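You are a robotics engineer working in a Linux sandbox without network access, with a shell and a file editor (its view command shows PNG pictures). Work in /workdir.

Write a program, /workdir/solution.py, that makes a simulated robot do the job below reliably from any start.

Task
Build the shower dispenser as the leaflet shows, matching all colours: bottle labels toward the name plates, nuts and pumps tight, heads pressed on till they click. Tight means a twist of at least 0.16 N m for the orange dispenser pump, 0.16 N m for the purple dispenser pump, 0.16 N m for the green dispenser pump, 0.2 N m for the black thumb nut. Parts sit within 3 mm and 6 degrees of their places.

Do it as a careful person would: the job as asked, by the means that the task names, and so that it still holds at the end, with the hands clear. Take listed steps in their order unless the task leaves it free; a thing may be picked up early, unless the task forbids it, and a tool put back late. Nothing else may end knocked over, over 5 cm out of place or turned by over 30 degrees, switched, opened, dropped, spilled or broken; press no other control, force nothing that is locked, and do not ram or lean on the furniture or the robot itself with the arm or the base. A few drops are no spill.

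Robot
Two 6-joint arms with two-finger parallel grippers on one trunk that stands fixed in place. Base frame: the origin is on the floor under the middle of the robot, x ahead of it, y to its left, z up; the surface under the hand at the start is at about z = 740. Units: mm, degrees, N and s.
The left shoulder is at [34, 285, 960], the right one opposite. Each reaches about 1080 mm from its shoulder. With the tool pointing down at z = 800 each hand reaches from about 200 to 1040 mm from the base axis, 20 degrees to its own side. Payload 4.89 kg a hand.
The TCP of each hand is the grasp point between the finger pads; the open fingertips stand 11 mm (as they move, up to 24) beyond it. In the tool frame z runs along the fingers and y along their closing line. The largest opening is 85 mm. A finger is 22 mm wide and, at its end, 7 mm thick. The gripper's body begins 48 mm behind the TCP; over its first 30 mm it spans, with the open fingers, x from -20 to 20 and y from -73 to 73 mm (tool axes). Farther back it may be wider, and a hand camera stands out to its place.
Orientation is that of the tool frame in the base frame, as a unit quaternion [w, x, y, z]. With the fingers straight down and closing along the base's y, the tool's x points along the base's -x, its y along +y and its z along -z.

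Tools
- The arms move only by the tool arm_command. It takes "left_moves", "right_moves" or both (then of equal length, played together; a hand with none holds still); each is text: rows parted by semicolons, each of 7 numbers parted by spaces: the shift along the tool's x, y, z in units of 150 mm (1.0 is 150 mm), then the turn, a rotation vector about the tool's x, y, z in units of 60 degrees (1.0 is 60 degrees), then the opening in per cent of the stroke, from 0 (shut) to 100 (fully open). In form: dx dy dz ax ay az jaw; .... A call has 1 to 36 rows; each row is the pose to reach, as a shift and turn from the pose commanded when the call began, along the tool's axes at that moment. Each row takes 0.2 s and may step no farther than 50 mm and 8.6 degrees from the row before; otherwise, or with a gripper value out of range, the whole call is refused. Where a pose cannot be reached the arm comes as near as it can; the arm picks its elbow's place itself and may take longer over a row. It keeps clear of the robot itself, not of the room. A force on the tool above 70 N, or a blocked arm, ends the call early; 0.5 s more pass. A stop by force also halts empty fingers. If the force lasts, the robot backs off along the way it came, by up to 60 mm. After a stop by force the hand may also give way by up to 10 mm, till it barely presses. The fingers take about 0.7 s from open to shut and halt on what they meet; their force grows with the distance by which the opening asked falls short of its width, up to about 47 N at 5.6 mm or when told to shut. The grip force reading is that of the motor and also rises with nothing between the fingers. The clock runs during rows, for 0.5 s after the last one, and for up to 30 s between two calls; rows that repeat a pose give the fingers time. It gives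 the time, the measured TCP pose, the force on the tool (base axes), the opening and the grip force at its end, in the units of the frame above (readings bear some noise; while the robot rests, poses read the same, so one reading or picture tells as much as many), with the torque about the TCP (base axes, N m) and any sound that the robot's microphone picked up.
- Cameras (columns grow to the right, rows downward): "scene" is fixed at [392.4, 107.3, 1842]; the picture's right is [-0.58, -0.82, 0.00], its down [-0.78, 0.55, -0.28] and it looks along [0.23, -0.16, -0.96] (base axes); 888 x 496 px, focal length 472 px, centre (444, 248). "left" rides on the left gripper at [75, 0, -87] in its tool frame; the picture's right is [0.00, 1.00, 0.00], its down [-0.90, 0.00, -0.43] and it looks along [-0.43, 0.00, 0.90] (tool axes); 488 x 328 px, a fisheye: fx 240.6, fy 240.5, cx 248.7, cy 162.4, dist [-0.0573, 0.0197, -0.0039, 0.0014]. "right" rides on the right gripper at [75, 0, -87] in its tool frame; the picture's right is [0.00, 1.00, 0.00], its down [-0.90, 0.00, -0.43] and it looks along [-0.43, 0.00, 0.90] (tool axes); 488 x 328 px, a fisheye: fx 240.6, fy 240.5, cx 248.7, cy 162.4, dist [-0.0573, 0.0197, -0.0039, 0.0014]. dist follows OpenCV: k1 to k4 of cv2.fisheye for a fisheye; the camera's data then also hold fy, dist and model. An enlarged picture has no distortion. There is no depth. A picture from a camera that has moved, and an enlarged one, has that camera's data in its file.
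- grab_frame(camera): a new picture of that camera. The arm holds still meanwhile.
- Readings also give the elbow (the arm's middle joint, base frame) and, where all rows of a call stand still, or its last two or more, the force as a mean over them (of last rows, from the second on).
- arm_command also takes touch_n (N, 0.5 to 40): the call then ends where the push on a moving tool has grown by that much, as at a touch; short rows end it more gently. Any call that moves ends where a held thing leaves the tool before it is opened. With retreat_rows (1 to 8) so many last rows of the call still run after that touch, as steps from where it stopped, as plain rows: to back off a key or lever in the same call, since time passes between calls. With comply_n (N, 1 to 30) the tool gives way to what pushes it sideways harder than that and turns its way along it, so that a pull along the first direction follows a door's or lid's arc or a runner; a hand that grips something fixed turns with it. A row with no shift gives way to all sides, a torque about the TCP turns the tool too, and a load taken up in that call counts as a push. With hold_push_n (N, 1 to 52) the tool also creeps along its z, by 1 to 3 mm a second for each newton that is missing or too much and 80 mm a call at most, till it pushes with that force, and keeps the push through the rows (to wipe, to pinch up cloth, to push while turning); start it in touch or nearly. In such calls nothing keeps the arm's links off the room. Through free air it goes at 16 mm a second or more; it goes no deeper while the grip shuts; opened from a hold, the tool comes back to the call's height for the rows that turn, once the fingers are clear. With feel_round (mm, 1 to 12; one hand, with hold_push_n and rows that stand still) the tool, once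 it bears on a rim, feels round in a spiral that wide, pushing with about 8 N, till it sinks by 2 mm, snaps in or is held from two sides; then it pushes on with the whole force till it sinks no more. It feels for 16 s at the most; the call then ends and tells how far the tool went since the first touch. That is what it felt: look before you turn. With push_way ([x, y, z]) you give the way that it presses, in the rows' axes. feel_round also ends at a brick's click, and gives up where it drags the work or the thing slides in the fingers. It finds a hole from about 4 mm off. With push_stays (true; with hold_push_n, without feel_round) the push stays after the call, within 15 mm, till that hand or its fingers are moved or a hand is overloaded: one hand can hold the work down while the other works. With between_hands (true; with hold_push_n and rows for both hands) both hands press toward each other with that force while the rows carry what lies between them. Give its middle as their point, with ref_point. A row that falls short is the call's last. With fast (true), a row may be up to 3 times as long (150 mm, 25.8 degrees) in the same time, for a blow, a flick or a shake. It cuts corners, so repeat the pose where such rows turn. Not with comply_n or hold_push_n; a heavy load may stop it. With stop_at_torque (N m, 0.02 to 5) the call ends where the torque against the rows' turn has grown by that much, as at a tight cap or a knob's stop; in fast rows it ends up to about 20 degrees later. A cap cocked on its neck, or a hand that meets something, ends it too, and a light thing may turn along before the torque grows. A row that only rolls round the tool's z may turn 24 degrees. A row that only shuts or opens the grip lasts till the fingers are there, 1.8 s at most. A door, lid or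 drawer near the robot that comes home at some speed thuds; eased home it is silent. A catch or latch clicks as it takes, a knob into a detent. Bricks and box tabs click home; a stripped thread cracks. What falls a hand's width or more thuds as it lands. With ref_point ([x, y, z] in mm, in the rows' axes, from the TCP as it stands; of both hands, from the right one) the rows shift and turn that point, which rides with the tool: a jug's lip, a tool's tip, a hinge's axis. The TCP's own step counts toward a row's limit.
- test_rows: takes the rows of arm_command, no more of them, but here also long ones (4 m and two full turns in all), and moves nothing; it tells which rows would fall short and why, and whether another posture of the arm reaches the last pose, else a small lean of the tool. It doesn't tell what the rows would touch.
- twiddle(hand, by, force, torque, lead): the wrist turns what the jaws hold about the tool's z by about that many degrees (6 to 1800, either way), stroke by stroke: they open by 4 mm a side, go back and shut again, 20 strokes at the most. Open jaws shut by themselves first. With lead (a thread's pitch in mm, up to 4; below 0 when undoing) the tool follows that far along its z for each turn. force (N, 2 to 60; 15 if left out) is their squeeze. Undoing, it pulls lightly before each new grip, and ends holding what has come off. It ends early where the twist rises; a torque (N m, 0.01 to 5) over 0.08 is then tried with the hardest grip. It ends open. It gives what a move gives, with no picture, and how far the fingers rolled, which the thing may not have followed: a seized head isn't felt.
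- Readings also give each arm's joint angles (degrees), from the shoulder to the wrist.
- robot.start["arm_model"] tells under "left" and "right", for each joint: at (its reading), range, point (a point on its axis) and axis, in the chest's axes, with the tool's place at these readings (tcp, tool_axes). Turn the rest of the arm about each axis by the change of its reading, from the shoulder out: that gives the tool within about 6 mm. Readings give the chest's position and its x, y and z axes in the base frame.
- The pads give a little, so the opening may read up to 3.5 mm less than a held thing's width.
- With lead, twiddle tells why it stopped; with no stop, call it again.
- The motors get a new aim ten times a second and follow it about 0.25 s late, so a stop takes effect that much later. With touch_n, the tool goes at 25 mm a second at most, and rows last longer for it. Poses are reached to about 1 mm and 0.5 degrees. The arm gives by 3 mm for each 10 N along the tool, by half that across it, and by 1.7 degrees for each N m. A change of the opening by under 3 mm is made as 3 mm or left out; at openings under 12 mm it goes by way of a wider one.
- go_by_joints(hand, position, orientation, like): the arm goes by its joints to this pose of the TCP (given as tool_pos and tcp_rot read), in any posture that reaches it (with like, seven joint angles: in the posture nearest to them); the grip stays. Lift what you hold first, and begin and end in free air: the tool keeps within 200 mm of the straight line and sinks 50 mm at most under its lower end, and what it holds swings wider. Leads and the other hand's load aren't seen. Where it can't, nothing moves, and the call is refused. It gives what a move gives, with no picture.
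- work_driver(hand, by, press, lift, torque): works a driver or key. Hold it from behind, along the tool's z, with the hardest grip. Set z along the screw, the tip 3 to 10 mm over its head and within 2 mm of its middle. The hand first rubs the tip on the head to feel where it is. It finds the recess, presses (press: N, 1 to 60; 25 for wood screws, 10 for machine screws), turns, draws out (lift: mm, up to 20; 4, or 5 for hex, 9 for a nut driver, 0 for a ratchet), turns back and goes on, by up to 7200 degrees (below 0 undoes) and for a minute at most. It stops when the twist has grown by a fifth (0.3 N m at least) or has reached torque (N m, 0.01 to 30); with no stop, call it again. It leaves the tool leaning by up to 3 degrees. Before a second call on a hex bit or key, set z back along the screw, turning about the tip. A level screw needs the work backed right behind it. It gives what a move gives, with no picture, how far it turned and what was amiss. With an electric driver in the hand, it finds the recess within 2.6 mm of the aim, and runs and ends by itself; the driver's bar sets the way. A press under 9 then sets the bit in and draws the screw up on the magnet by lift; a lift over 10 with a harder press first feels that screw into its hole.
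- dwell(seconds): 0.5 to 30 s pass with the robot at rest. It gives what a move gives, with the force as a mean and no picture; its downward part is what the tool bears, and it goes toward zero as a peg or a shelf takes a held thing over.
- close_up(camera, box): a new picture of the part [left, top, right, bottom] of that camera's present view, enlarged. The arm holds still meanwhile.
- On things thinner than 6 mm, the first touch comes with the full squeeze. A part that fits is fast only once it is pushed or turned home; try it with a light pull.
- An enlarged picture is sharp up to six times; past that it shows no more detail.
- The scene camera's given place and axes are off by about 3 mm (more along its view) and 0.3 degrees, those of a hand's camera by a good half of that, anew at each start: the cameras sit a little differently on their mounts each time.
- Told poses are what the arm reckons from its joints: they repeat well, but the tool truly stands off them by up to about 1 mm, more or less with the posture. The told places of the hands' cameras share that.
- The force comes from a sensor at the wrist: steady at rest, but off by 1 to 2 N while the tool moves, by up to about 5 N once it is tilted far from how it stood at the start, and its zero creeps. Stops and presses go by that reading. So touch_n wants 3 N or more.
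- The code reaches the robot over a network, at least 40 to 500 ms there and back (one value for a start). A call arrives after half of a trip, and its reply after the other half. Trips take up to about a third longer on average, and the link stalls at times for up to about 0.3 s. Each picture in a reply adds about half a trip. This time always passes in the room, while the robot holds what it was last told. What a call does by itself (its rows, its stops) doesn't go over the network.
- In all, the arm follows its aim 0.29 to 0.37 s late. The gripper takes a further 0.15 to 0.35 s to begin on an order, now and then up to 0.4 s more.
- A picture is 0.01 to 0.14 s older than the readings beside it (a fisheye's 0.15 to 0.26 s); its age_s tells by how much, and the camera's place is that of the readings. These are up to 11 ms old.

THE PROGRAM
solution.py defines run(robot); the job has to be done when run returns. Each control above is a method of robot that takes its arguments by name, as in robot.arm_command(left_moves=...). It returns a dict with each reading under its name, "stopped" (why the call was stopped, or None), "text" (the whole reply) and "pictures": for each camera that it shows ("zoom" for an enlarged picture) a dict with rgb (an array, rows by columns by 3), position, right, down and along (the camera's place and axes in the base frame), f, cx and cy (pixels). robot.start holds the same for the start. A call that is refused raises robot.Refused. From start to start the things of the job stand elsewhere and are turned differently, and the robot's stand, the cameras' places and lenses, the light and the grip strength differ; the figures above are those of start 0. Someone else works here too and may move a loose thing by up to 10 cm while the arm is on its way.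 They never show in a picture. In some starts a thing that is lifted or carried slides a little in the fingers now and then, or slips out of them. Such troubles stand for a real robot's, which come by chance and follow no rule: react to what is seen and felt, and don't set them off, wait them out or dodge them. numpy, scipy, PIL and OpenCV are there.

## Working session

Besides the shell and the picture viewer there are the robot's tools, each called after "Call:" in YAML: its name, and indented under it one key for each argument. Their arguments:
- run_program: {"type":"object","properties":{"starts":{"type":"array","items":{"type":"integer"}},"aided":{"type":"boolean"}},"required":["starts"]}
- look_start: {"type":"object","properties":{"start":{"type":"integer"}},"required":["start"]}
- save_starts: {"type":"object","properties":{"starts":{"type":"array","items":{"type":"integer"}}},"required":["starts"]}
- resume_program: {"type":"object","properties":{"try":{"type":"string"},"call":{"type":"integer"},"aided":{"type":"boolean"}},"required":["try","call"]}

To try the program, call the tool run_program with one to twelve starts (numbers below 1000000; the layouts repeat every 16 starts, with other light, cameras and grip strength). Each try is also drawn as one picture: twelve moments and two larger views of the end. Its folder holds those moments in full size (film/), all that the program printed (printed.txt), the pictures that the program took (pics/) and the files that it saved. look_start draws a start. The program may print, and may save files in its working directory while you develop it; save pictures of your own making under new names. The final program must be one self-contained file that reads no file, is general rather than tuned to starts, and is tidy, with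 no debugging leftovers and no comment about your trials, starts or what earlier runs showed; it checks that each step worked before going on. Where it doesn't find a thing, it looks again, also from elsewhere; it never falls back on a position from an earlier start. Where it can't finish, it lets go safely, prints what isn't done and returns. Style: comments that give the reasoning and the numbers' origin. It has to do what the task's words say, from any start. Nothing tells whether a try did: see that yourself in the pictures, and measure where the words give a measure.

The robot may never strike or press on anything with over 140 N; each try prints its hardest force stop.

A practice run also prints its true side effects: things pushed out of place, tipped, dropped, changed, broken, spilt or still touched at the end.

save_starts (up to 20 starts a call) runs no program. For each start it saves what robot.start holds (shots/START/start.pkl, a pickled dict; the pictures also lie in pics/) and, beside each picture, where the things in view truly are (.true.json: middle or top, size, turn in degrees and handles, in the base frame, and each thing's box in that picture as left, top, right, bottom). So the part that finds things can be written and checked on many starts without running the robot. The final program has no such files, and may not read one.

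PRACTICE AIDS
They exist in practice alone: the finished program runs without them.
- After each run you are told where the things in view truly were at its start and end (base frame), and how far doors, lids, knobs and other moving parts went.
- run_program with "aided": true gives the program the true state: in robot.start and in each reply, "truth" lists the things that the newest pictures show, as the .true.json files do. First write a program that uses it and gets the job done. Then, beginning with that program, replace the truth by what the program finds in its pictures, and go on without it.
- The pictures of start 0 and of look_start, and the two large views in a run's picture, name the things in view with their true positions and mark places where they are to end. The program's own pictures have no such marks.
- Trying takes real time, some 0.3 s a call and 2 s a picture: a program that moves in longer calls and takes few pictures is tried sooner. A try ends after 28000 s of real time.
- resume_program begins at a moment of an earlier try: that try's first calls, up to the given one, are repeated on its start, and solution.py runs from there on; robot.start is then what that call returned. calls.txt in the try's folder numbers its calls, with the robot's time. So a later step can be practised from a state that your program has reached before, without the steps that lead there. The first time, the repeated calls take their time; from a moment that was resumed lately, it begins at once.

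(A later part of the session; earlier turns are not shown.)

```bash
cd /workdir/runs; grep -n "=====" 026_start107/dev.txt | tail -6; awk '/===== purple head/{f=1} f' 026_start107/dev.txt | cut -c1-230 | head -60
```

```text
127: 411   1317 ===== purple pump
137: 440   1446 ===== green pump
147: 468   1557 ===== orange head
162: 507   1646 ===== purple head
176: 547   1738 ===== green head
190: 584   1822 ===== purple head
 507   1646 ===== purple head
 512   1659 recognise pur-head (488.1 -208.8 758.9) yaw -6.5 tilt 0.2 | err (0.1 0.2 0.9) dyaw 0.5 ttilt 0 sup 0.63
 512   1659 measure right pur-head (488.1 -208.8 758.8) yaw -6.5 tilt 0.0 | err (0.1 0.2 0.8) dyaw 0.5 ttilt 0 sup 0.63
 512   1659 plan right w 21 open 37 tip (0.0 0.0 3.5) yaw/lean -6 0 -> -180 0
 516   1667 measure_seat (680.3 9.8 887.3) yaw -180.0 vs nominal (0.1 0.5 0.0) sup 0.64
 525   1684 watch w 20.8  sup 0.60 pur-head (488.4 -207.7 758.8) yaw -6.9 tilt 0.3 | err (0.4 0.3 0.8) dyaw 0.1 ttilt 0
 528   1693 watch w 20.8  sup 0.68 pur-head (673.9 9.4 958.9) yaw 179.9 tilt 0.2 | err (-0.1 0.4 0.9) dyaw -0.1 ttilt 0
 531   1702    . arm_ r [679.8, 9.7, 922.5] F [-1.0, 0.5, 0.9] w 20.8 
 531   1702 lower 0.4
 532   1704   push [16] 0.0 z 921.2 F [-3.7 -1.  16. ] False
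 534   1709   push (21, 26) 0.0 z 919.4 F [-3.4 -0.7 25.5] False
 541   1729    . arm_ r [680.9, 9.8, 929.9] F [-4.1, -1.2, 30.9] w 0.0 heard: snap
 541   1729   push (22, 30, 38, 46, 52) 0.0 z 929.9 F [-4.1 -1.2 30.9] True
 547   1738 inspect purple head: high -0.0 turned -15.1 pur-head (674.0 12.5 896.8) yaw 165.0 tilt 0.0 | err (0.0 0.5 -0.2) dyaw -0.0 ttilt 0 sup 0.56 paint [1.0, 1.0]
 547   1738 ===== green head
 551   1746 recognise gre-head (716.7 -421.9 750.5) yaw 56.4 tilt 0.2 | err (-0.3 0.1 1.5) dyaw 0.4 ttilt 0 sup 0.68
 551   1746 measure right gre-head (716.6 -421.8 749.8) yaw 56.4 tilt 0.0 | err (-0.4 0.2 0.8) dyaw 0.4 ttilt 0 sup 0.68
 551   1746 plan right w 21 open 37 tip (0.0 0.0 3.5) yaw/lean -124 0 -> 0 0
 555   1756 measure_seat (680.0 -47.6 887.3) yaw -180.0 vs nominal (-0.2 1.1 0.0) sup 0.63
 563   1774 watch w 20.8  sup 0.62 gre-head (716.8 -422.5 749.9) yaw 56.2 tilt 0.3 | err (-0.2 -0.5 -0.1) dyaw 0.2 ttilt 0
 565   1780 watch w 20.8  sup 0.68 gre-head (672.1 -47.6 959.1) yaw -179.9 tilt 0.2 | err (0.1 0.4 0.1) dyaw 0.1 ttilt 0
 568   1788    . arm_ r [680.2, -47.1, 922.9] F [-1.0, -0.1, 1.6] w 20.8 
 568   1788 lower 1.9
 569   1791   push [16] 0.0 z 920.7 F [-1.5  0.  15.8] False
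 571   1796   push (21, 26) 0.0 z 918.5 F [-3.3 -0.6 25.3] False
 578   1812    . arm_ r [681.3, -47.2, 929.8] F [-5.2, -1.4, 29.7] w 0.0 heard: snap
 578   1812   push (22, 30, 38, 46, 52) 0.0 z 929.8 F [-5.2 -1.4 29.7] True
 584   1822 inspect green head: high 0.5 turned 0.3 gre-head (674.1 -47.3 897.4) yaw -179.6 tilt 0.0 | err (0.1 -0.3 0.4) dyaw 0.4 ttilt 1 sup 0.54 paint [0.97, 1.0]
 584   1822 ===== purple head
 588   1828 inspect purple head: high 0.7 turned -15.8 pur-head (674.3 12.3 897.6) yaw 164.3 tilt 0.0 | err (0.3 0.3 0.6) dyaw -0.7 ttilt 0 sup 0.56 paint [1.0, 0.99]
 595   1846 align (np.float64(0.7298449497833417), -15.785340102075514)
 599   1852 inspect purple head: high 0.3 turned 0.4 pur-head (673.3 10.3 897.1) yaw -179.5 tilt 0.0 | err (0.3 0.3 0.1) dyaw 0.5 ttilt 0 sup 0.58 paint [1.0, 1.0]
```

```bash
cd /workdir/runs; awk '/===== left nut/{f=1} /===== orange pump/{f=0} f' 026_start101/dev.txt | cut -c1-200 | head -70; echo; awk '/===== lock bar/{f=1} /===== left nut/{f=0} f' 026_start126/dev.txt | cut -c1-200 | head -70
```

```text
 289    730 ===== left nut
 293    738 recognise bla-nut (555.0 281.9 752.3) yaw -175.6 tilt 90.6 | err (-0.0 -0.1 0.3) ttilt 90 sup 0.68
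 293    738 measure left bla-nut (555.0 281.9 752.3) yaw -175.6 tilt 90.6 | err (-0.0 -0.1 0.3) ttilt 90 sup 0.68
 293    738 plan none
 293    738 plan left w 26 open 42 tip (0.7 0.0 7.7) yaw/lean 8 61 -> 3 30
 296    748   ! pick no way for the left arm
 296    748   ! move_aside no way for the left arm
 296    748   ! rearrange no way for the left arm
 296    748 ===== right nut
 300    757 recognise bla-nut (652.7 -318.8 756.0) yaw 137.1 tilt 0.3 | err (-0.3 0.2 0.0) ttilt 0 sup 0.66
 300    757 measure right bla-nut (652.7 -318.8 755.8) yaw 137.0 tilt 0.0 | err (-0.3 0.2 -0.2) ttilt 0 sup 0.66
 300    757 plan right w 26 open 42 tip (0.0 0.0 3.0) yaw/lean -13 0 -> -0 0
 304    766 measure_seat (779.7 -93.9 856.8) yaw -0.1 vs nominal (0.5 0.0 0.0) sup 0.70
 312    783 watch w 24.0  sup 0.64 bla-nut (652.8 -319.1 755.8) yaw 140.5 tilt 0.1 | err (-0.2 -0.1 -0.2) ttilt 0
 314    788 watch w 24.0  sup 0.79 bla-nut (779.2 -93.1 906.4) yaw 150.0 tilt 0.3 | err (0.2 -0.1 -0.6) ttilt 0
 317    796    . arm_ r [779.8, -94.1, 891.1] F [-0.6, -0.3, -0.1] w 24.0 
 317    796 lower 0.2
 318    863    . twid r [779.6, -94.0, 887.8] F [-1.1, 0.2, -1.2] w 35.9 fingers rolled: 1040.0|strokes: 7
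 319    928    . twid r [779.2, -94.3, 885.1] F [0.8, 0.3, -0.8] w 35.9 fingers rolled: 900.0|strokes: 6
 320    965    . twid r [779.7, -93.9, 885.0] F [-1.0, -0.1, -1.0] w 35.9 fingers rolled: 233.0|strokes: 4|stopped: the twist at the wrist rose to the torque asked for
 326    974 inspect right nut: high -0.1 turned 0.0 bla-nut (779.3 -93.6 863.7) yaw 1.8 tilt 0.0 | err (-0.7 0.4 -0.3) ttilt 0 sup 0.77 paint [0.98, 0.98]
 326    974 ===== left nut
 331    988 recognise bla-nut (554.8 282.0 752.3) yaw -170.7 tilt 91.4 | err (-0.2 0.0 0.3) ttilt 90 sup 0.70
 331    988 measure left bla-nut (554.8 282.0 752.3) yaw -170.7 tilt 91.4 | err (-0.2 0.0 0.3) ttilt 90 sup 0.70 cpu 2.1
 331    988 plan none
 331    988 plan left w 26 open 42 tip (4.3 -0.2 13.4) yaw/lean 7 31 -> -2 60
 339   1007 watch w 24.0  sup 0.69 bla-nut (554.5 282.7 752.3) yaw -169.9 tilt 91.1 | err (-0.5 -0.3 0.3) ttilt 90
 341   1013 watch w 24.0  sup 0.73 bla-nut (623.8 300.2 906.3) yaw 179.7 tilt 0.3 | err (-0.2 0.2 0.3) ttilt 1
 344   1026    . arm_ l [641.2, 299.1, 775.1] F [0.8, 0.7, 0.6] w 24.0 
 344   1026 lower 0.5
 346   1029 move_aside 0 True
 346   1029 ===== left nut
 350   1039 recognise bla-nut (624.8 300.1 756.0) yaw 143.8 tilt 0.3 | err (-0.2 0.1 -0.0) ttilt 0 sup 0.65
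 350   1039 measure left bla-nut (624.8 300.2 755.8) yaw 143.2 tilt 0.0 | err (-0.2 0.2 -0.2) ttilt 0 sup 0.65
 350   1039 plan left w 26 open 42 tip (0.0 0.0 3.0) yaw/lean -7 0 -> -0 0
 354   1048 measure_seat (779.5 114.2 856.8) yaw -0.1 vs nominal (0.1 0.1 0.0) sup 0.58
 362   1066 watch w 24.0  sup 0.67 bla-nut (624.7 299.9 755.8) yaw 145.1 tilt 0.2 | err (-0.3 -0.1 -0.2) ttilt 0
 364   1070 watch w 24.0 SLIP (-3.6 -0.8) (-15.4) sup 0.66 bla-nut (782.3 114.2 905.7) yaw 149.8 tilt 15.2 | err (1.3 -0.8 -2.3) ttilt 0
 367   1078    . arm_ l [783.5, 114.4, 895.1] F [1.1, 0.0, 0.8] w 24.0 
 367   1078 lower 5.3
 369   1080 watch w 24.0 SLIP (2.0 0.6) (13.7) sup 0.72 bla-nut (779.3 114.4 879.9) yaw 150.1 tilt 13.4 | err (0.3 -0.6 -2.1) ttilt 15
 371   1085    . arm_ l [780.0, 114.3, 888.4] F [0.7, -0.3, 1.4] w 24.0 
 371   1085 lower -2.0
 372   1151    . twid l [779.8, 114.1, 884.4] F [0.3, -0.7, 0.1] w 35.6 fingers rolled: 1060.0|strokes: 7
 373   1223    . twid l [779.7, 113.8, 881.2] F [1.5, -0.1, 0.6] w 35.9 fingers rolled: 861.0|strokes: 7
 374   1250    . twid l [779.8, 114.3, 880.8] F [0.8, 0.3, 0.3] w 35.6 fingers rolled: 183.0|strokes: 3|stopped: the twist at the wrist rose to the torque asked for
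 380   1260 inspect left nut: high -0.1 turned 0.0 bla-nut (779.4 114.2 863.7) yaw 2.6 tilt 0.0 | err (-0.6 0.2 -0.3) ttilt 0 sup 0.71 paint [0.97, 0.98]

 335    716 ===== lock bar
 339    722 measure left -bar (490.0 -41.5 765.3) yaw -0.1 tilt 0.0 | err (-0.0 -1.5 0.3) dyaw -0.1 ttilt 0 sup 0.88
 339    722 plan right w 40 open 56 tip (0.0 0.0 1.0) yaw/lean 90 0 -> 90 0
 344    736 measure_seat (630.0 -41.5 849.3) yaw 0.0 vs nominal (0.0 0.0 0.0) sup 0.81
 361    766 watch w 40.0  sup 0.83 -bar (489.8 -40.9 765.3) yaw 0.2 tilt 0.3 | err (-0.2 -0.9 0.3) dyaw 0.2 ttilt 0
 362    768    . arm_ r [510.2, -41.0, 923.5] F [-0.5, 0.7, -1.5] w 0.0 
 362    768   ! carry the right arm did not arrive: stopped in row 7 (right hand): the held thing left the tool; the commanded pose is now the measured one
 377    796 measure left -bar (488.6 -41.4 765.3) yaw 1.3 tilt 0.0 | err (-0.4 -1.4 0.3) dyaw 0.3 ttilt 0 sup 0.86
 377    796 survey loose 9 missing [] cpu 2.4
 377    796   truth dispenser lock bar -89.0 0 rel (-96.0 0.9 15.7)
 377    796 ===== orange bottle
 381    804 inspect orange bottle: high 1.3 turned -0.2 ora-bottle (630.1 17.4 815.5) yaw 179.8 tilt 0.0 | err (0.1 -0.6 1.5) dyaw -0.2 ttilt 0 sup 0.75 paint [0.79, 0.94]
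 381    804 ===== green bottle
 386    815 inspect green bottle: high 0.4 turned 0.0 gre-bottle (630.4 -99.7 814.7) yaw -180.0 tilt 0.0 | err (-0.6 -0.7 0.7) dyaw 0.0 ttilt 0 sup 0.75 paint [0.78, 0.94]
 386    815 ===== purple bottle
 390    821 inspect purple bottle: high 0.4 turned -0.1 pur-bottle (630.4 -41.3 814.7) yaw 179.9 tilt 0.0 | err (-0.6 -0.3 0.7) dyaw -0.1 ttilt 0 sup 0.70 paint [0.82, 0.93]
 390    821 ===== lock bar
 394    828 measure right -bar (488.3 -41.0 765.3) yaw 1.4 tilt 0.0 | err (-0.7 -1.0 0.3) dyaw 0.4 ttilt 0 sup 0.85
 394    828 plan right w 40 open 56 tip (0.0 0.0 1.0) yaw/lean 91 0 -> 90 0
 398    836 measure_seat (630.0 -41.0 849.3) yaw 0.0 vs nominal (0.0 0.0 0.0) sup 0.85
 415    867 watch w 40.0  sup 0.81 -bar (489.0 -40.8 765.3) yaw 1.1 tilt 0.2 | err (-0.0 -0.8 0.3) dyaw 0.1 ttilt 0
 417    871 watch w 40.0  sup 0.75 -bar (630.8 -41.3 903.4) yaw 0.3 tilt 0.3 | err (-0.2 -1.3 0.4) dyaw -0.7 ttilt 0
 419    874    . arm_ r [629.7, -41.1, 889.1] F [0.4, 0.9, -1.5] w 29.1 
 419    874   ! lower the fingers stand at 29.1 mm, not on the part
 419    874   ! insert the fingers stand at 29.1 mm, not on the part
 425    883 inspect lock bar: high -0.8 turned -0.3 -bar (630.2 -40.7 852.5) yaw -0.3 tilt 0.0 | err (0.2 -0.7 -0.5) dyaw -0.3 ttilt 0 sup 0.85 paint 
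 425    883 ===== lock bar
 429    889 inspect lock bar: high -0.6 turned -0.3 -bar (630.4 -40.6 852.6) yaw -0.3 tilt 0.0 | err (0.4 -0.6 -0.4) dyaw -0.3 ttilt 0 sup 0.85 paint 
```

```bash
cd /workdir/dev; cp -r src /tmp/src_026; cat src/00_head.py src/10_shapes.py src/20_arm.py
```

```text
"""Builds the three-bottle shower dispenser of the leaflet.

Order of the leaflet: bottles, spacer tubes, lock bar, thumb nuts, pumps, heads.
Each part is found by fitting its shape to pictures of the hand cameras, gripped where the
hand has room, measured again in the fingers, fitted by touch and then checked.

Units: mm, degrees, N, N m. A pose is a 4 x 4 matrix in the robot's base frame.
"""
import collections
import contextlib
import copy
import functools
import heapq
import itertools
import re

import cv2
import numpy as np
from scipy.spatial.transform import Rotation


class Trouble(Exception):
    """A step did not work out; whoever catches it looks again and retries."""


# ---------------------------------------------------------------------------------------------
# Poses
# ---------------------------------------------------------------------------------------------

X, Y, Z = np.eye(3)
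DOWN = np.diag([-1.0, 1.0, -1.0])  # fingers down, closing along y, camera on the robot's side


def vec(*values):
    return np.array(values, float)


def norm(v):
    return float(np.linalg.norm(v))


def unit(v):
    return v / max(norm(v), 1e-9)


def wrap(angle, period=360.0):
    return (angle + period / 2) % period - period / 2


def turn(rotvec):
    """Rotation matrix of a rotation vector in degrees."""
    return cv2.Rodrigues(np.radians(np.asarray(rotvec, float)))[0]


def turn_of(R):
    """Rotation vector, in degrees, of a rotation matrix."""
    return np.degrees(Rotation.from_matrix(R).as_rotvec())


def swing(a, b):
    """The smallest turn (rotation vector) that takes the unit vector a to b."""
    axis = np.cross(a, b)
    angle = np.degrees(np.arctan2(norm(axis), a @ b))
    return angle * (unit(axis) if norm(axis) > 1e-9 else X)


def pose(p=(0, 0, 0), R=None):
    T = np.eye(4)
    T[:3, 3] = p
    if R is not None:
        T[:3, :3] = R
    return T


def upright(p, yaw=0.0):
    return pose(p, turn(yaw * Z))


def inverse(T):
    return pose(-T[:3, :3].T @ T[:3, 3], T[:3, :3].T)


def apply(T, points):
    return np.asarray(points, float) @ T[:3, :3].T + T[:3, 3]


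def shifted(T, by):
    return pose(T[:3, 3] + by, T[:3, :3])


def at_height(T, z):
    return shifted(T, (z - T[2, 3]) * Z)


def tilt_of(T):
    """Angle between a thing's own z and the vertical."""
    return float(np.degrees(np.arccos(np.clip(T[2, 2], -1, 1))))


def heading(v):
    return float(np.degrees(np.arctan2(v[1], v[0])))


def yaw_of(T):
    """Heading of a thing's own x once the thing is set upright the shortest way."""
    return heading(turn(swing(T[:3, 2], Z)) @ T[:3, 0])


def tool_down(p, yaw=0.0, lean=(0, 0, 0)):
    """A tool pose: fingers down, turned by yaw, then leant about a level rotation vector."""
    return pose(p, turn(lean) @ turn(yaw * Z) @ DOWN)


def yaw_and_lean(T):
    lean = swing(-Z, T[:3, 2])
    return heading(-(turn(-lean) @ T[:3, 0])), lean


# ---------------------------------------------------------------------------------------------
# Shapes. All sizes are measured on the kit, in pictures from known camera places.
# ---------------------------------------------------------------------------------------------

def box_distance(points, half, radius):
    """Signed distance of points from a centred box whose upright edges are rounded."""
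    d = np.abs(points) - half
    x, y, z = d[..., 0] + radius, d[..., 1] + radius, d[..., 2]
    side = np.hypot(np.maximum(x, 0), np.maximum(y, 0)) + np.minimum(np.maximum(x, y), 0) - radius
    return np.hypot(np.maximum(side, 0), np.maximum(z, 0)) + np.minimum(np.maximum(side, z), 0)


class Block:
    """A convex piece: a box whose upright edges are rounded (a cylinder, if fully so).

    bevel rounds off the (bottom, top) edges; it shows in pictures but is too small to count
    for collisions.
    """

    def __init__(self, x, y, z, radius=0.0, bevel=(0.0, 0.0)):
        self.centre = np.mean([x, y, z], axis=1)
        self.half = np.ptp(np.array([x, y, z], float), axis=1) / 2
        self.radius = radius
        self.slack = 0.15 + 0.5 * max(*bevel, radius if radius < self.half[0] else 0)
        steps = 1 if radius == 0 else 3 if radius < 3 else 8
        angles = np.radians([90 * (q + (i + 0.5) / steps) for q in range(4) for i in range(steps)])
        out = np.c_[np.cos(angles), np.sin(angles)]
        rim = self.centre[:2] + np.sign(out) * (self.half[:2] - radius) + out * radius
        rings = []
        for level, inward, size in ((min(z), 1, bevel[0]), (max(z), -1, bevel[1])):
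            for a in np.radians([0, 45, 90] if size else [0]):
                height = level + inward * size * (1 - np.sin(a))
                rings.append(np.c_[rim - out * size * (1 - np.cos(a)), np.full(len(rim), height)])
        self.points = np.vstack(rings)

    def entry(self, eye, rays):
        """After how many ray lengths each ray enters this piece; infinite if it misses.

        Eye and rays are in the owner's frame. The piece is shrunk a little, so that it does not
        hide its own edges.
        """
        start, half = eye - self.centre, self.half - self.slack
        rays = np.where(np.abs(rays) < 1e-9, 1e-9, rays)
        a, b = (-half - start) / rays, (half - start) / rays
        enter, leave = np.minimum(a, b).max(1), np.maximum(a, b).min(1)
        if self.radius >= self.half[0]:
            square = (rays[:, :2] ** 2).sum(1)
            mid = -(rays[:, :2] @ start[:2]) / square
            root = np.sqrt(np.maximum(mid ** 2 - (start[:2] @ start[:2] - half[0] ** 2) / square, 0))
            enter, leave = np.maximum(enter, mid - root), np.minimum(leave, mid + root)
        return np.where(leave > np.maximum(enter, 0), enter, np.inf)


def about(middle, half):
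    return middle - half, middle + half


def rod(diameter, z, at=(0, 0), bevel=(0.0, 0.0)):
    r = diameter / 2
    return Block(about(at[0], r), about(at[1], r), z, r, bevel)


def ring(diameter, z, at=(0, 0), count=20):
    """A level circle as short segments."""
    a = np.linspace(0, 2 * np.pi, count + 1)
    r = diameter / 2 / np.cos(np.pi / count)  # so that the segments' middles lie on the circle
    corners = np.c_[at[0] + r * np.cos(a), at[1] + r * np.sin(a), np.full(count + 1, z)]
    return np.stack([corners[:-1], corners[1:]], 1)


def trace(corners, z, step=6.0):
    """A level polyline as short segments."""
    segments = []
    for a, b in zip(corners, corners[1:]):
        ends = np.linspace((*a, z), (*b, z), int(norm(np.subtract(a, b)) / step) + 2)
        segments.append(np.stack([ends[:-1], ends[1:]], 1))
    return np.vstack(segments)


def oblong(x, y, z, step=6.0):
    return trace([(x[0], y[0]), (x[1], y[0]), (x[1], y[1]), (x[0], y[1]), (x[0], y[0])], z, step)


def skin(blocks, spacing):
    """Points spread over the blocks, to test them against obstacles."""
    points = []
    for b in blocks:
        axes = [np.linspace(c - h, c + h, int(2 * h / spacing) + 2) for c, h in zip(b.centre, b.half)]
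        grid = np.stack(np.meshgrid(*axes), -1).reshape(-1, 3)
        depth = box_distance(grid - b.centre, b.half, b.radius)
        points.append(grid[(depth > -0.7 * spacing) & (depth < 0.01)])
        if b.radius:
            points.append(b.points[::2])
    return np.vstack(points)


class Shape:
    """Convex blocks, of which some count as outline, and further sharp edges (marks)."""

    def __init__(self, blocks, marks=(), outlined=slice(None)):
        self.blocks, self.outlined = blocks, blocks[outlined]
        self.marks = np.vstack(marks) if marks else np.zeros((0, 2, 3))
        self.points = np.vstack([b.points for b in blocks])
        self.bulk = np.average([b.centre for b in blocks], 0, [b.half.prod() for b in blocks])
        self.radius = np.linalg.norm(self.points - self.bulk, axis=1).max()

    def skin(self):
        return skin(self.blocks, 12)


BAY_Y = (58.0, 0.0, -58.0)
STUD_Y = (104.0, -104.0)
PLATE_TOP, STUD_TOP = 5.0, 121.0

# A part's frame: z along its axis, up when fitted; x toward its label or nozzle.
# Its first block is the one that bears its colour.
BOTTLE = Shape([Block((-22, 22), (-22, 22), (0, 92), 3.5, (1.8, 0.3)),
                rod(22.5, (92, 120), bevel=(0, 1.6))], [ring(17, 120)])
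SPACER = Shape([rod(15, (0, 95))], [ring(15, 95), ring(9.6, 95)])
BAR = Shape([Block((-20, 20), (-118, 118), (0, 8))],
            [oblong((-20, 20), (-118, 118), 8)] + [ring(24.8, 8, (0, y)) for y in BAY_Y]
            + [ring(9.6, 8, (0, y), 12) for y in STUD_Y], outlined=slice(0))
NUT = Shape([rod(25.7, (3.8, 14)), rod(16.5, (0, 3.8))],
            [ring(25.7, 14), ring(9.5, 14, count=14), ring(9.5, 0, count=14), ring(16.5, 0)])
PUMP = Shape([rod(32.8, (0, 17)), rod(8, (17, 34), bevel=(0, 1.0)), rod(5, (-66, 0))],
             [ring(32.8, 17), ring(6, 34, count=12)])
HEAD = Shape([rod(21, (0, 19), bevel=(0, 2.2)),
              Block((9, 24.8), (-3.8, 3.8), (12.3, 18), 1.2, (1.2, 1.2))],
             [ring(18.1, 19), ring(20.8, 0), ring(10, 0, count=12)])

# The bracket's frame: origin under its middle, x away from the name plates, y along it.
BRACKET = Shape([rod(8, (PLATE_TOP, STUD_TOP), (0, y), (0, 1.2)) for y in STUD_Y]
                + [Block((-30, 30), (-118, 118), (0, PLATE_TOP)),
                   Block((-30, -23), (-87, 87), (PLATE_TOP, 22)),
                   Block((23, 30), (-87, 87), (PLATE_TOP, 34))]
                + [Block((-23, 23), about(y, half), (PLATE_TOP, 20))  # the walls between the bays
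                   for y, half in ((-84, 3), (-29, 6), (29, 6), (84, 3))],
                [ring(5.6, STUD_TOP, (0, y), 12) for y in STUD_Y]
                + [trace([(-29.3, 89 * s), (-29.3, 117.3 * s), (29.3, 117.3 * s), (29.3, 89 * s)],
                         PLATE_TOP, 4.0) for s in (1, -1)], outlined=slice(2))

# The parts board's frame: origin in the middle of its top, axes as the bracket's.
BOARD_HALF, BOARD_THICK = vec(165, 390), 9.0
BRACKET_AT, BAR_AT = vec(45, 0, 0), vec(-95, 0, 12)
PEGS_AT = (vec(0, 230, 0), vec(0, 310, 0))
RACK_SEATS = [vec(110, y, 76) for y in (-214, -280, -346)]
BOARD = Shape([Block(about(0, BOARD_HALF[0]), about(0, BOARD_HALF[1]), (-BOARD_THICK, 0))],
              [oblong(about(0, BOARD_HALF[0]), about(0, BOARD_HALF[1]), 0, 15.0)], outlined=slice(0))
WOODWORK = Shape([Block(about(110, 22), about(-280, 98), (68, 76))]  # the rack for the pumps
                 + [Block(about(110, 22), about(y, 5), (0, 68)) for y in (-187, -373)]
                 + [Block(about(45 + x, 6), about(y, 15), (0, 6))  # the stops round the bracket
                    for x in (-37, 37) for y in (-99, 99)]
                 + [Block(about(45, 20), about(y, 6), (0, 6)) for y in (-125, 125)]
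                 + [Block(about(-95, 25), about(y, 5), (0, 12)) for y in (-81, 81)]  # under the bar
                 + [rod(8, (0, 14), at[:2]) for at in PEGS_AT])
# The table ends 215 mm before the board's middle and 700 mm to either side, close to walls.
TABLE_FRONT, TABLE_SIDE = -215.0, 700.0
TABLE = Shape([Block((TABLE_FRONT, 620), about(0, TABLE_SIDE), (-BOARD_THICK - 100, -BOARD_THICK))])
WALLS = Shape([Block((-900, 900), (s * (TABLE_SIDE + 5), s * 900), (-700, 900)) for s in (1, -1)]
              + [Block((600, 900), (-900, 900), (-700, 900))])

# The leaflet is an A3 card that leans back by 27 degrees. Its frame: origin in the middle of its
# lower edge, x up the card, z out of its face.
LEAFLET = Shape([Block((0, 297), (-210, 210), (-4, 0))], [oblong((0, 297), (-210, 210), 0, 12.0)],
                outlined=slice(0))
LEAFLET_LEAN = turn(-63 * Y)
# Wide views place it to about 15 mm.
LEAFLET_ROOM = Shape([Block((-20, 320), (-232, 232), (-60, 18))])


# The gripper, in its tool frame. The sizes are those of the robot's description.
CAMERA = pose((75, 0, -87), np.array([[0, 1, 0], [-0.9026, 0, -0.4305], [-0.4305, 0, 0.9026]]).T)
FULL_OPEN = 85.0
# The robot's trunk, in the base frame. The wrist is kept 110 mm off it: its own 60 mm and the
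# margin at which the robot refuses to go on.
TRUNK = Block((-130, 110), (-330, 330), (0, 1050))


def tip_reach(opening):
    """How far the fingertips stand beyond the TCP: 11 mm open, 24 mm nearly shut.

    The fingers swing on 57 mm links, which stand straight at an opening of 11 mm.
    """
    return np.sqrt(57.4 ** 2 - (opening / 2 - 5.5) ** 2) - 32.9


def finger_blocks(opening):
    """Both fingers: tip, upper half of the pad and the links up to the gripper's body."""
    tip, y = tip_reach(opening), opening / 2
    blocks = []
    for s in (1, -1):
        blocks += [Block((-11, 11), (s * y, s * (y + 8)), (tip - 16, tip)),
                   Block((-11, 11), (s * y, s * (y + 14)), (tip - 38, tip - 16)),
                   Block((-19, 19), (s * min(y + 3, 25), s * (y + 33)), (-48, tip - 38))]
    return blocks


HAND_BODY = [Block((-20, 20), (-73, 73), (-78, -48)), rod(80, (-150, -78)),
             Block((55, 98), (-22, 22), (-118, -72)), Block((35, 75), (-12, 12), (-135, -100))]


class Thing:
    """A shape at a pose."""

    def __init__(self, shape, T, colour=None):
        self.shape, self.T, self.colour = shape, T, colour

    def at(self, T):
        return Thing(self.shape, T, self.colour)

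    @property
    def points(self):
        return apply(self.T, self.shape.points)

    @property
    def middle(self):
        return apply(self.T, self.shape.bulk)

    def entry(self, eye, rays):
        eye, rays = apply(inverse(self.T), eye), rays @ self.T[:3, :3]
        return np.min([b.entry(eye, rays) for b in self.shape.blocks], axis=0)


# ---------------------------------------------------------------------------------------------
# Arms
# ---------------------------------------------------------------------------------------------

# roll is the last joint's angle and balls are points along the links. spare tells how far the arm
# is from its limits: 1 stands for 5 degrees at a joint, or 10 mm from full stretch or the trunk.
Posture = collections.namedtuple("Posture", "roll balls spare")
OUT_OF_REACH = Posture(0.0, None, -np.inf)


class Arm:
    """One arm: its kinematics, and moves given as poses in the base frame."""

    # Link lengths, read off arm_model: upper arm, forearm, sideways offset of the wrist,
    # wrist link, and from the wrist's crossing point to the TCP.
    UPPER, FORE, OFFSET, WRIST, HAND = 425.0, 392.0, 134.0, 100.0, 242.0
    ROLL_LIMIT = 168.0  # the last joint stops at 175

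    def __init__(self, robot, side):
        self.robot, self.side = robot, side
        self.sign = 1 if side == "left" else -1
        model = robot.start["arm_model"][side]
        self.shoulder = vec(*robot.start["chest position"]) + model["point"][0]
        self.ranges = np.array(model["range"], float)
        self.lens = robot.start["pictures"][side]
        self.camera = Camera()
        self.heard = ""
        self.way_in = []  # the last poses by which the hand came down from free air
        self.mishaps = []  # poses that it failed to reach, or to grip at
        self.read(robot.start)
        self.jaw = min(self.width, FULL_OPEN)

    def read(self, reply):
        w, x, y, z = reply[self.side + "_tcp_rot"]
        self.T = pose(reply[self.side + "_tool_pos"], Rotation.from_quat([x, y, z, w]).as_matrix())
        self.width = reply[self.side + "_gripper_width"]
        self.force = vec(*reply[self.side + "_ft_force"])
        self.torque = vec(*reply[self.side + "_ft_torque"])
        self.stopped, self.text = reply["stopped"], reply["text"]
        self.heard += "".join(line for line in self.text.split("\n") if line.startswith("heard"))

    def solve(self, T):
        """Inverse kinematics, elbow up."""
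        z = T[:3, 2]
        crossing = T[:3, 3] - self.HAND * z
        reach = crossing - self.shoulder
        if norm(reach[:2]) < 2 * self.OFFSET:
            return OUT_OF_REACH
        bearing = np.radians(heading(reach)) + self.sign * np.arcsin(self.OFFSET / norm(reach[:2]))
        ahead = vec(np.cos(bearing), np.sin(bearing), 0)
        left = vec(-ahead[1], ahead[0], 0)
        link = unit(np.cross(z, left))
        wrist = crossing - self.WRIST * link + self.sign * self.OFFSET * left
        span = wrist - self.shoulder
        cosine = (span @ span - self.UPPER ** 2 - self.FORE ** 2) / (2 * self.UPPER * self.FORE)
        if abs(cosine) > 1:
            return OUT_OF_REACH
        bend = np.arccos(cosine)
        upper = (np.arctan2(span @ ahead, span[2])
                 - np.arctan2(self.FORE * np.sin(bend), self.UPPER + self.FORE * cosine))
        pitch = upper + bend - np.arctan2(link @ ahead, link[2]) + np.pi / 2
        elbow = self.shoulder + self.UPPER * (np.sin(upper) * ahead + np.cos(upper) * Z)
        corner = crossing - self.WRIST * link
        balls = np.array([crossing + 70 * z, crossing, crossing - 25 * z, corner, corner - 25 * link,
                          *np.linspace(wrist, elbow, 5)])
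        angles, (low, high) = np.degrees([upper, bend, pitch]), self.ranges[[1, 3, 4]].T
        spare = min(*(angles - low) / 5, *(high - angles) / 5, (1 - abs(cosine)) / 0.05,
                    (box_distance(balls - TRUNK.centre, TRUNK.half, 0).min() - 110) / 10,
                    (0.95 - abs(z @ left)) / 0.05)  # the last is the wrist's singularity
        return Posture(np.degrees(np.arctan2(-T[:3, 1] @ link, -T[:3, 0] @ link)), balls, spare)

    def reaches(self, T):
        """Whether a pose is in reach, with enough to spare for later corrections."""
        posture = self.solve(T)
        return posture.spare > 1.2 and abs(posture.roll) < self.ROLL_LIMIT

    def dislike(self, T):
        """A cost for poses like those that went wrong, so that a retry is made another way."""
        return 40 * sum(norm((T - bad)[:3, 3]) < 60 and norm((T - bad)[:3, :3]) < 0.45 for bad in self.mishaps)

    def line(self, start, end, step, angle, spare):
        """Poses along a straight line, or None. The hand turns the way that its roll allows."""
        (yaw0, lean0), (yaw1, lean1) = yaw_and_lean(start), yaw_and_lean(end)
        shift, short = end[:3, 3] - start[:3, 3], wrap(yaw1 - yaw0)
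        for spin in (short, short - np.copysign(360, short)):
            count = int(max(norm(shift) / step, (abs(spin) + norm(lean1 - lean0)) / angle)) + 1
            poses = [tool_down(start[:3, 3] + f * shift, yaw0 + f * spin, lean0 + f * (lean1 - lean0))
                     for f in np.arange(count + 1) / count]
            rolls, _, spares = zip(*map(self.solve, poses))
            rolls = np.abs(np.unwrap(rolls, period=360))
            # An arm that starts near a limit may go on, as long as it gets no nearer.
            if (min(spares) > min(spare, spares[0] - 0.1)
                    and rolls.max() < max(self.ROLL_LIMIT + 4, rolls[0] + 1)):
                return poses[1:]
        return None

    def call(self, control, **arguments):
        try:
            self.read(getattr(self.robot, control)(**arguments))
        except self.robot.Refused as refusal:
            raise Trouble(f"{control} was refused: {refusal}")

    def play(self, rows, **options):
        """Plays rows of (pose, opening). True if they all ran."""
        while rows:
            back, lines = inverse(self.T), []
            for T, jaw in rows[:36]:
                step = back @ T
                rotvec = turn_of(step[:3, :3])
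                if norm(rotvec) > 170:  # a rotation vector flips at half a turn
                    break
                numbers = [*step[:3, 3] / 150, *rotvec / 60, 100 * jaw / FULL_OPEN]
                lines.append(" ".join(f"{n:.5f}" for n in numbers))
                self.jaw = jaw
            self.call("arm_command", **{self.side + "_moves": ";".join(lines)}, **options)
            if self.stopped:
                return False
            rows = rows[len(lines):]
        return True

    def move(self, *goals, step=42.0, opening=None, **options):
        """Goes through the goals in straight lines. True if nothing stopped it.

        The arm follows about 0.35 s late, so two rows of rest at each goal keep it from
        cutting the corner. A new opening is taken up after the first goal.
        """
        rows, here, jaw = [], self.T, self.jaw
        for goal in goals:
            line = self.line(here, goal, step, 7.5, spare=0.1)
            if line is None:
                raise Trouble(f"the {self.side} arm cannot go that way")
            if goal is goals[-1] or not np.allclose(here, goal):
                rows += [(T, jaw) for T in line + [goal] * 2]
            here, jaw = goal, jaw if opening is None else opening
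        return self.play(rows, **options)

    def go(self, *goals, **options):
        """A move through free air, which has to arrive; what a push has left over is made up."""
        for way in (goals, goals[-1:]):
            if not self.move(*way, **options):
                break
            off = inverse(goals[-1]) @ self.T
            if norm(off[:3, 3]) < 4 and norm(turn_of(off[:3, :3])) < 3:
                return
        if "left the tool" not in self.text:
            self.mishaps.append(goals[-1])
        raise Trouble(f"the {self.side} arm did not arrive: {self.stopped or 'out of reach'}")

    def set_jaw(self, opening):
        """A row that only works the grip lasts till the fingers are there."""
        self.play([(self.T, min(opening, FULL_OPEN))] * 2)

    def look(self, points):
        """An enlarged picture of these points by the hand's camera."""
        picture = self.robot.close_up(camera=self.side, box=zoom_box(self, points))["pictures"]["zoom"]
        return View(picture, self.camera, [Thing(Shape(finger_blocks(self.width) + HAND_BODY[:1]), self.T)])

    def outline(self):
        """Things that between them take in the whole arm."""
        balls = self.solve(self.T).balls
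        return [Thing(Shape(finger_blocks(self.width) + HAND_BODY), self.T)] + [
            Thing(Shape([rod(140, (-65, 65))]), pose(p)) for p in [*balls, *np.linspace(balls[-1], self.shoulder, 5)]]
```

```bash
cd /workdir/dev; cat src/30_view.py
```

```text
# ---------------------------------------------------------------------------------------------
# Pictures
# ---------------------------------------------------------------------------------------------

COLOURS = ("orange", "purple", "green")


def ramp(values, low, high):
    return np.clip((values - low) / (high - low), 0, 1)


def disc(size):
    size = 2 * int(max(size, 1) / 2) + 1
    return cv2.getStructuringElement(cv2.MORPH_ELLIPSE, (size, size))


def sample(image, uv):
    uv = uv.astype(np.float32)
    return cv2.remap(image, uv[..., 0], uv[..., 1], cv2.INTER_LINEAR, borderMode=cv2.BORDER_REPLICATE)


class Camera:
    """What is learnt about a camera: how it really sits, and how it renders the board's colour."""

    def __init__(self):
        self.error = np.eye(4)
        self.tint = vec(-0.11, -0.03)  # log(R/G) and log(B/G) of the board in white light


class View:
    """A picture without distortion, with its camera's pose."""

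    def __init__(self, picture, camera, hand=()):
        self.picture, self.camera, self.hand = picture, camera, hand
        self.rgb = picture["rgb"].astype(np.float32)
        self.smooth = cv2.GaussianBlur(self.rgb, (0, 0), 0.8)
        self.size = vec(*self.rgb.shape[1::-1])
        self.f, self.centre = picture["f"], vec(picture["cx"], picture["cy"])
        self.told = pose(picture["position"], np.array([picture[k] for k in ("right", "down", "along")]).T)
        logs = np.log(cv2.GaussianBlur(self.rgb, (0, 0), 1.3) + 8)
        self.chroma = logs[..., [0, 2]] - logs[..., [1]]
        self.light = logs.mean(2)
        self.paints, self.tones = {}, {}
        self.screen = self.depth = np.full(self.light.shape, np.inf, np.float32)

    def depths(self, things):
        """For each pixel, the distance of the nearest of these things."""
        cells = self.pixels(4)
        rays = self.ray(cells).reshape(-1, 3)
        depth = np.full(len(rays), 1e6)
        for thing in things:
            uv = self.project(thing.points)
            if (uv.max(0) > 0).all() and (uv.min(0) < self.size).all():
                depth = np.minimum(depth, thing.entry(self.eye, rays))
        depth = cv2.erode(depth.reshape(cells.shape[:2]).astype(np.float32), disc(3))
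        return cv2.resize(depth, self.light.shape[::-1], interpolation=cv2.INTER_NEAREST)

    def behind(self, things, ground=()):
        """This view with the hand and these things standing in it, where they may hide others."""
        view = copy.copy(self)
        view.screen = self.depths([*things, *self.hand])
        view.depth = np.minimum(view.screen, self.depths(ground))
        return view

    @property
    def T(self):
        return self.told @ self.camera.error

    @property
    def eye(self):
        return self.T[:3, 3]

    def project(self, points):
        local = apply(inverse(self.T), points)
        return self.centre + self.f * local[..., :2] / np.maximum(local[..., 2:], 5.0)

    def scale(self, points):
        """Pixels to the millimetre at these points."""
        return self.f / np.maximum(self.distance(points), 5.0)

    def distance(self, points):
        return (points - self.eye) @ self.T[:3, 2]

    def pixels(self, cell=1):
        """The middles of the picture's pixels, or of square cells of them."""
        return np.stack(np.meshgrid(*(np.arange((cell - 1) / 2, n, cell) for n in self.size)), -1)

    def ray(self, uv):
        """Rays through pixels, each reaching 1 mm along the camera's axis."""
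        return (uv - self.centre) / self.f @ self.T[:3, :2].T + self.T[:3, 2]

    def on_level(self, uv, z):
        ray = self.ray(uv)
        return self.eye + ray * (z - self.eye[2]) / np.minimum(ray[..., 2:], -0.01)

    def holds(self, uv, margin=3):
        return np.all((uv > margin) & (uv < self.size - 1 - margin), axis=-1)

    def shows(self, points):
        """Which points are in the picture, and not behind anything."""
        uv = self.project(points)
        seen = self.holds(uv)
        u, v = uv[seen].round().astype(int).T
        seen[seen] = self.distance(points[seen]) < self.depth[v, u] + 4
        return seen

    def hidden(self, point):
        """A mask of what stands nearer than a point."""
        return self.screen < self.distance(point) - 4

    def tone(self, blur):
        """The blurred logarithm of the picture: differences in it don't depend on the light."""
        if blur not in self.tones:
            self.tones[blur] = cv2.GaussianBlur(np.log(self.rgb + 20), (0, 0), blur)
        return self.tones[blur]

    def draw(self, things, grow=0):
        """A mask of what the things cover."""
        mask = np.zeros(self.light.shape, np.uint8)
        for thing in things:
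            for block in thing.shape.blocks:
                uv = np.clip(self.project(apply(thing.T, block.points)), -2e4, 2e4)
                cv2.fillConvexPoly(mask, cv2.convexHull((uv * 8).astype(np.int32)), 1, shift=3)
        return (cv2.dilate(mask, disc(2 * grow)) if grow else mask) > 0

    def paint(self, colour, scale):
        """How much each pixel looks like a part of this colour, from 0 to 1.

        Shadows and lamps move a colour along the warm axis only; across it lie green and purple.
        Against the board's tint, warm is 0.3 for the table, 0.55 for wood and 0.8 and more for
        orange; magenta is -0.04 for the board and 0.07 for the table and a nut.
        """
        if colour not in self.paints:
            red, blue = np.moveaxis(self.chroma - self.camera.tint.astype(np.float32), 2, 0)
            warm, magenta = red - blue, red + 0.65 * blue
            lit = ramp(self.light, 2.7, 3.0)  # the colour of near black is noise
            if colour == "green":
                paint = ramp(-magenta, 0.12, 0.24) * ramp(-red, -0.1, 0.0) * lit
            elif colour == "purple":
                paint = ramp(magenta, 0.14, 0.28) * ramp(blue, 0.0, 0.12) * lit
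            elif colour == "orange":
                paint = ramp(warm, 0.45, 0.72) * ramp(red, 0.12, 0.22) * lit
            else:
                # Darker than what lies around it, and neither board-green nor table-warm.
                span = 2 * int(20 * scale) + 1
                around = cv2.morphologyEx(self.light, cv2.MORPH_CLOSE, np.ones((span, span), np.uint8))
                dark = around - self.light
                grey = (ramp(magenta, -0.01, 0.03) * ramp(-magenta, -0.24, -0.16)
                        * ramp(0.1 * dark - warm, -0.26, -0.16))
                paint = np.maximum(grey * ramp(dark, 0.06, 0.2),
                                   ramp(dark, 0.75, 1.0) * ramp(-warm, -0.45, -0.3) * ramp(-abs(magenta), -0.25, -0.15))
            self.paints[colour] = paint.astype(np.float32)
        return self.paints[colour]

    def changes(self, earlier, level):
        """By what share each pixel differs from an earlier view of a level from about the same place."""
        uv = earlier.project(self.on_level(self.pixels(), level))
        rise = cv2.GaussianBlur(np.log((self.rgb + 20) / (sample(earlier.rgb, uv) + 20)), (0, 0), 1)
        return np.abs(rise - np.median(rise, (0, 1))).max(2) * earlier.holds(uv)  # the exposure varies


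def blobs(mask, scale, gap=2):
    """A mask's solid patches, joined over gaps (mm): (middle, area in square mm, mask) for each."""
    mask = cv2.morphologyEx(mask.astype(np.uint8), cv2.MORPH_CLOSE, disc(gap * scale))
    mask = cv2.morphologyEx(mask, cv2.MORPH_OPEN, disc(5 * scale))
    count, labels, stats, middles = cv2.connectedComponentsWithStats(mask)
    return [(middles[i], stats[i, cv2.CC_STAT_AREA] / scale ** 2, labels == i) for i in range(1, count)]


def zoom_box(arm, points):
    """The part of a hand camera's fisheye picture that holds these points."""
    local = apply(inverse(arm.T @ CAMERA), points)
    lens = arm.lens
    K = np.array([[lens["f"], 0, lens["cx"]], [0, lens["fy"], lens["cy"]], [0, 0, 1]])
    uv = cv2.fisheye.distortPoints((local[:, :2] / np.maximum(local[:, 2:], 1))[None], K,
                                   np.asarray(lens["dist"], float))[0]
    size = vec(*lens["rgb"].shape[1::-1]) - 1
    middle = np.clip((uv.min(0) + uv.max(0)) / 2, 30, size - 30)
    half = np.maximum(np.ptp(uv, axis=0) / 2, 30)
    return [int(n) for n in (*np.maximum(middle - half, 0), *np.minimum(middle + half, size))]


# ---------------------------------------------------------------------------------------------
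# Fitting a shape to pictures
# ---------------------------------------------------------------------------------------------

# The ways in which a fit may move a thing: columns of (shift, turn) in the base frame.
FREE = np.eye(6)
ON_TABLE = FREE[:, [0, 1, 5]]
LEVEL = FREE[:, [0, 1, 2, 5]]


def edges(thing, view, count=40):
    """Points on a thing's visible edges: in space, in the picture, their normals there, and
    whether they are on the outline of its coloured part (the normal then points outward)."""
    shape, points, along, hulls = thing.shape, [], [], []
    for block in shape.outlined:
        corners = apply(thing.T, block.points)
        uv = view.project(corners).astype(np.float32)
        loop = cv2.convexHull(uv, returnPoints=False)[:, 0]
        hulls.append(uv[loop])
        loop = np.append(loop, loop[0])
        steps = np.diff(uv[loop], axis=0)
        way = np.append(0, np.cumsum(np.hypot(*steps.T)))
        at = (np.arange(count) + 0.5) * way[-1] / count
        i = np.searchsorted(way, at) - 1
        share = ((at - way[i]) / (way[i + 1] - way[i]))[:, None]
        points.append(corners[loop[i]] * (1 - share) + corners[loop[i + 1]] * share)
        along.append(steps[i])
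    marks = apply(thing.T, shape.marks)
    points = np.vstack(points + [marks.mean(1)])
    along = np.vstack(along + [view.project(marks[:, 1]) - view.project(marks[:, 0])])
    normals = along[:, ::-1] * (1, -1) / np.maximum(np.hypot(*along.T), 1e-9)[:, None]
    uv = view.project(points)
    outer = np.arange(len(uv)) < count * (min(1, len(hulls)) if shape is PUMP else len(hulls))
    for hull in hulls:
        side = np.roll(hull, -1, axis=0) - hull
        offset = (uv + normals)[:, None] - hull
        outer &= (offset[..., 0] * side[:, 1] - offset[..., 1] * side[:, 0]).max(1) > 0
    seen = view.shows(points) & (thing.entry(view.eye, points - view.eye) > 1)
    return points[seen], uv[seen], normals[seen], outer[seen]


def edge_profiles(thing, view, width, rough):
    """How strong an edge lies at each offset (mm) across each of the thing's edge points.

    rough goes by the colour mask alone, which draws a poor first guess in from farther away.
    """
    points, uv, normals, outer = edges(thing, view)
    if rough:
        points, uv, normals, outer = points[outer], uv[outer], normals[outer], outer[outer]
    if len(points) < 4:
        return None
    scale = float(view.scale(points).mean())
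    pitch = max(0.7, width * scale / 14)
    steps = pitch * np.arange(-int(width * scale / pitch) - 2, int(width * scale / pitch) + 3)
    lines = uv[:, None] + steps[:, None] * normals[:, None]
    if thing.colour:
        paint = view.paint(thing.colour, scale)
        gap = max(pitch, 2.0) * normals[:, None]
        falls = (sample(paint, lines - gap) - sample(paint, lines + gap))[:, 1:-1]
    if rough:
        strength = np.maximum(falls, 0)
    else:
        beside = normals[:, None, ::-1] * (1.5, -1.5)
        tones = sum(sample(view.smooth, lines + k * beside) for k in (-1, 0, 1)) / 3
        slope = np.linalg.norm(tones[:, 2:] - tones[:, :-2], axis=2) / (2 * min(pitch, 1.5))
        slope /= tones.mean((1, 2))[:, None] + 20
        strength = slope / (slope + 0.06)  # a change of 6 % a pixel counts half
        if thing.colour:
            strength[outer] *= 0.55 + 0.45 * falls[outer]
    return points, uv, normals, strength, steps[1:-1] / scale


def edge_equations(thing, view, width, rough):
    """For each edge found: its point, the way that moves it across, its offset and its weight."""
    profiles = edge_profiles(thing, view, width, rough)
    if profiles is None:
        return np.zeros((0, 3)), np.zeros((0, 3)), np.zeros(0), np.zeros(0)
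    points, uv, normals, strength, offsets = profiles
    peaks = (strength[:, 1:-1] >= strength[:, :-2]) & (strength[:, 1:-1] >= strength[:, 2:])
    merit = peaks * strength[:, 1:-1] * np.exp(-(offsets[1:-1] / width) ** 2)
    rows, best = np.arange(len(points)), merit.argmax(1) + 1
    before, peak, after = (strength[rows, best + k] for k in (-1, 0, 1))
    shift = np.clip(0.5 * (before - after) / np.minimum(before - 2 * peak + after, -1e-6), -0.5, 0.5)
    found = offsets[best] + shift * (offsets[1] - offsets[0])
    across = np.c_[normals, -(normals * (uv - view.centre)).sum(1) / view.f] @ view.T[:3, :3].T
    return points, across, found, ramp(peak * (merit.max(1) > 0), 0.12, 0.6)


def moved(T, twist, pivot):
    """T after a small twist (shift, turn in radians) about a pivot."""
    R = turn(np.degrees(twist[3:]))
    return pose(pivot + R @ (T[:3, 3] - pivot) + twist[:3], R @ T[:3, :3])


def robust_step(rows, found, weights, width, damping):
    """Least squares in which edges far from the others' consensus lose their say."""
    step, say = np.zeros(rows.shape[1]), weights
    for _ in range(4):
        step = np.linalg.solve(rows.T @ (rows * say[:, None]) + np.diag(damping), rows.T @ (say * found))
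        say = weights / (1 + ((found - rows @ step) / (0.25 * width)) ** 2)
    return step


def fit(thing, views, ways, widths, rough=False):
    """Moves a thing till its edges lie on those in the views."""
    for width in widths:
        parts = [edge_equations(thing, view, width, rough) for view in views]
        points, across, found, weights = (np.concatenate(column) for column in zip(*parts))
        rows = np.c_[across, np.cross(points - thing.middle, across)] @ ways
        damping = 0.05 * (ways ** 2).T @ vec(1, 1, 1, 200, 200, 200)
        twist = ways @ robust_step(rows, found, weights, width, damping)
        thing = thing.at(moved(thing.T, twist, thing.middle))
    return thing


def support(thing, views):
    """The mean edge strength within half a millimetre of the thing's edges, from 0 to 1."""
    values = []
    for view in views:
        profiles = edge_profiles(thing, view, 1.0, False)
        if profiles is not None:
            strength, offsets = profiles[3:]
            values.append(strength[:, np.abs(offsets) <= 0.5].max(1))
    return float(np.concatenate(values).mean()) if values else 0.0


def overlap(thing, views, patches):
    """Intersection over union of the thing's outline with its colour patch in each view."""
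    both = either = 0
    for view, patch in zip(views, patches):
        drawn = view.draw([thing]) & ~view.hidden(thing.middle)
        both += np.count_nonzero(drawn & patch)
        either += np.count_nonzero(drawn | patch)
    return both / max(either, 1)


def lattice(reach, step):
    """Shifts within a reach along x, y and z."""
    spans = [step * np.arange(-int(r / step), int(r / step) + 1) for r in reach]
    return np.stack(np.meshgrid(*spans), -1).reshape(-1, 3)


def slide(thing, views, reach, step):
    return best_shift(thing, views, lattice(reach, step), step)


def best_shift(thing, views, shifts, step):
    """The one of these shifts, a step apart, that puts a thing's edges on the strongest edges
    of the views. Gives the shifted thing and that strength."""
    total, count = np.zeros(len(shifts)), 0
    for view in views:
        points, _, normals, _ = edges(thing, view)
        if len(points) == 0:
            continue
        blur = max(0.8, 0.4 * step * float(view.scale(thing.middle)))
        uv, tone = view.project(points[None] + shifts[:, None]), view.tone(round(blur))
        slope = np.linalg.norm(sample(tone, uv + blur * normals) - sample(tone, uv - blur * normals), axis=2)
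        total += (slope / (slope + 0.15) * view.holds(uv)).sum(1)
        count += len(points)
    return thing.at(shifted(thing.T, shifts[total.argmax()])), total.max() / max(count, 1)


def calibrate(things, views, camera, widths):
    """Fits level things and, with them, the error of the camera that took all the views.

    Seen with the hand turned and leant several ways, a misplaced camera makes a thing seem to
    move; the one error that keeps it still is the camera's.
    """
    for width in widths:
        rows, found, weights = [], [], []
        for (k, thing), view in itertools.product(enumerate(things), views):
            points, across, offsets, weight = edge_equations(thing, view, width, False)
            row = np.zeros((len(points), 7 + 3 * len(things)))
            R = view.T[:3, :3]
            row[:, :6] = -np.c_[across @ R, np.cross(points - view.eye, across) @ R]
            row[:, 6] = across[:, 2]  # all stand on the same board
            row[:, 7 + 3 * k:10 + 3 * k] = np.c_[across, np.cross(points - thing.middle, across)] @ ON_TABLE
            rows.append(row), found.append(offsets), weights.append(weight)
        damping = vec(0.3, 0.3, 0.3, 3e4, 3e4, 3e4, 0.05, *[0.05, 0.05, 100] * len(things))
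        step = robust_step(np.vstack(rows), np.concatenate(found), np.concatenate(weights), width, damping)
        camera.error = camera.error @ pose(step[:3], turn(np.degrees(step[3:6])))
        things = [thing.at(moved(thing.T, ON_TABLE @ step[7 + 3 * k:10 + 3 * k] + FREE[2] * step[6], thing.middle))
                  for k, thing in enumerate(things)]
    return things
```

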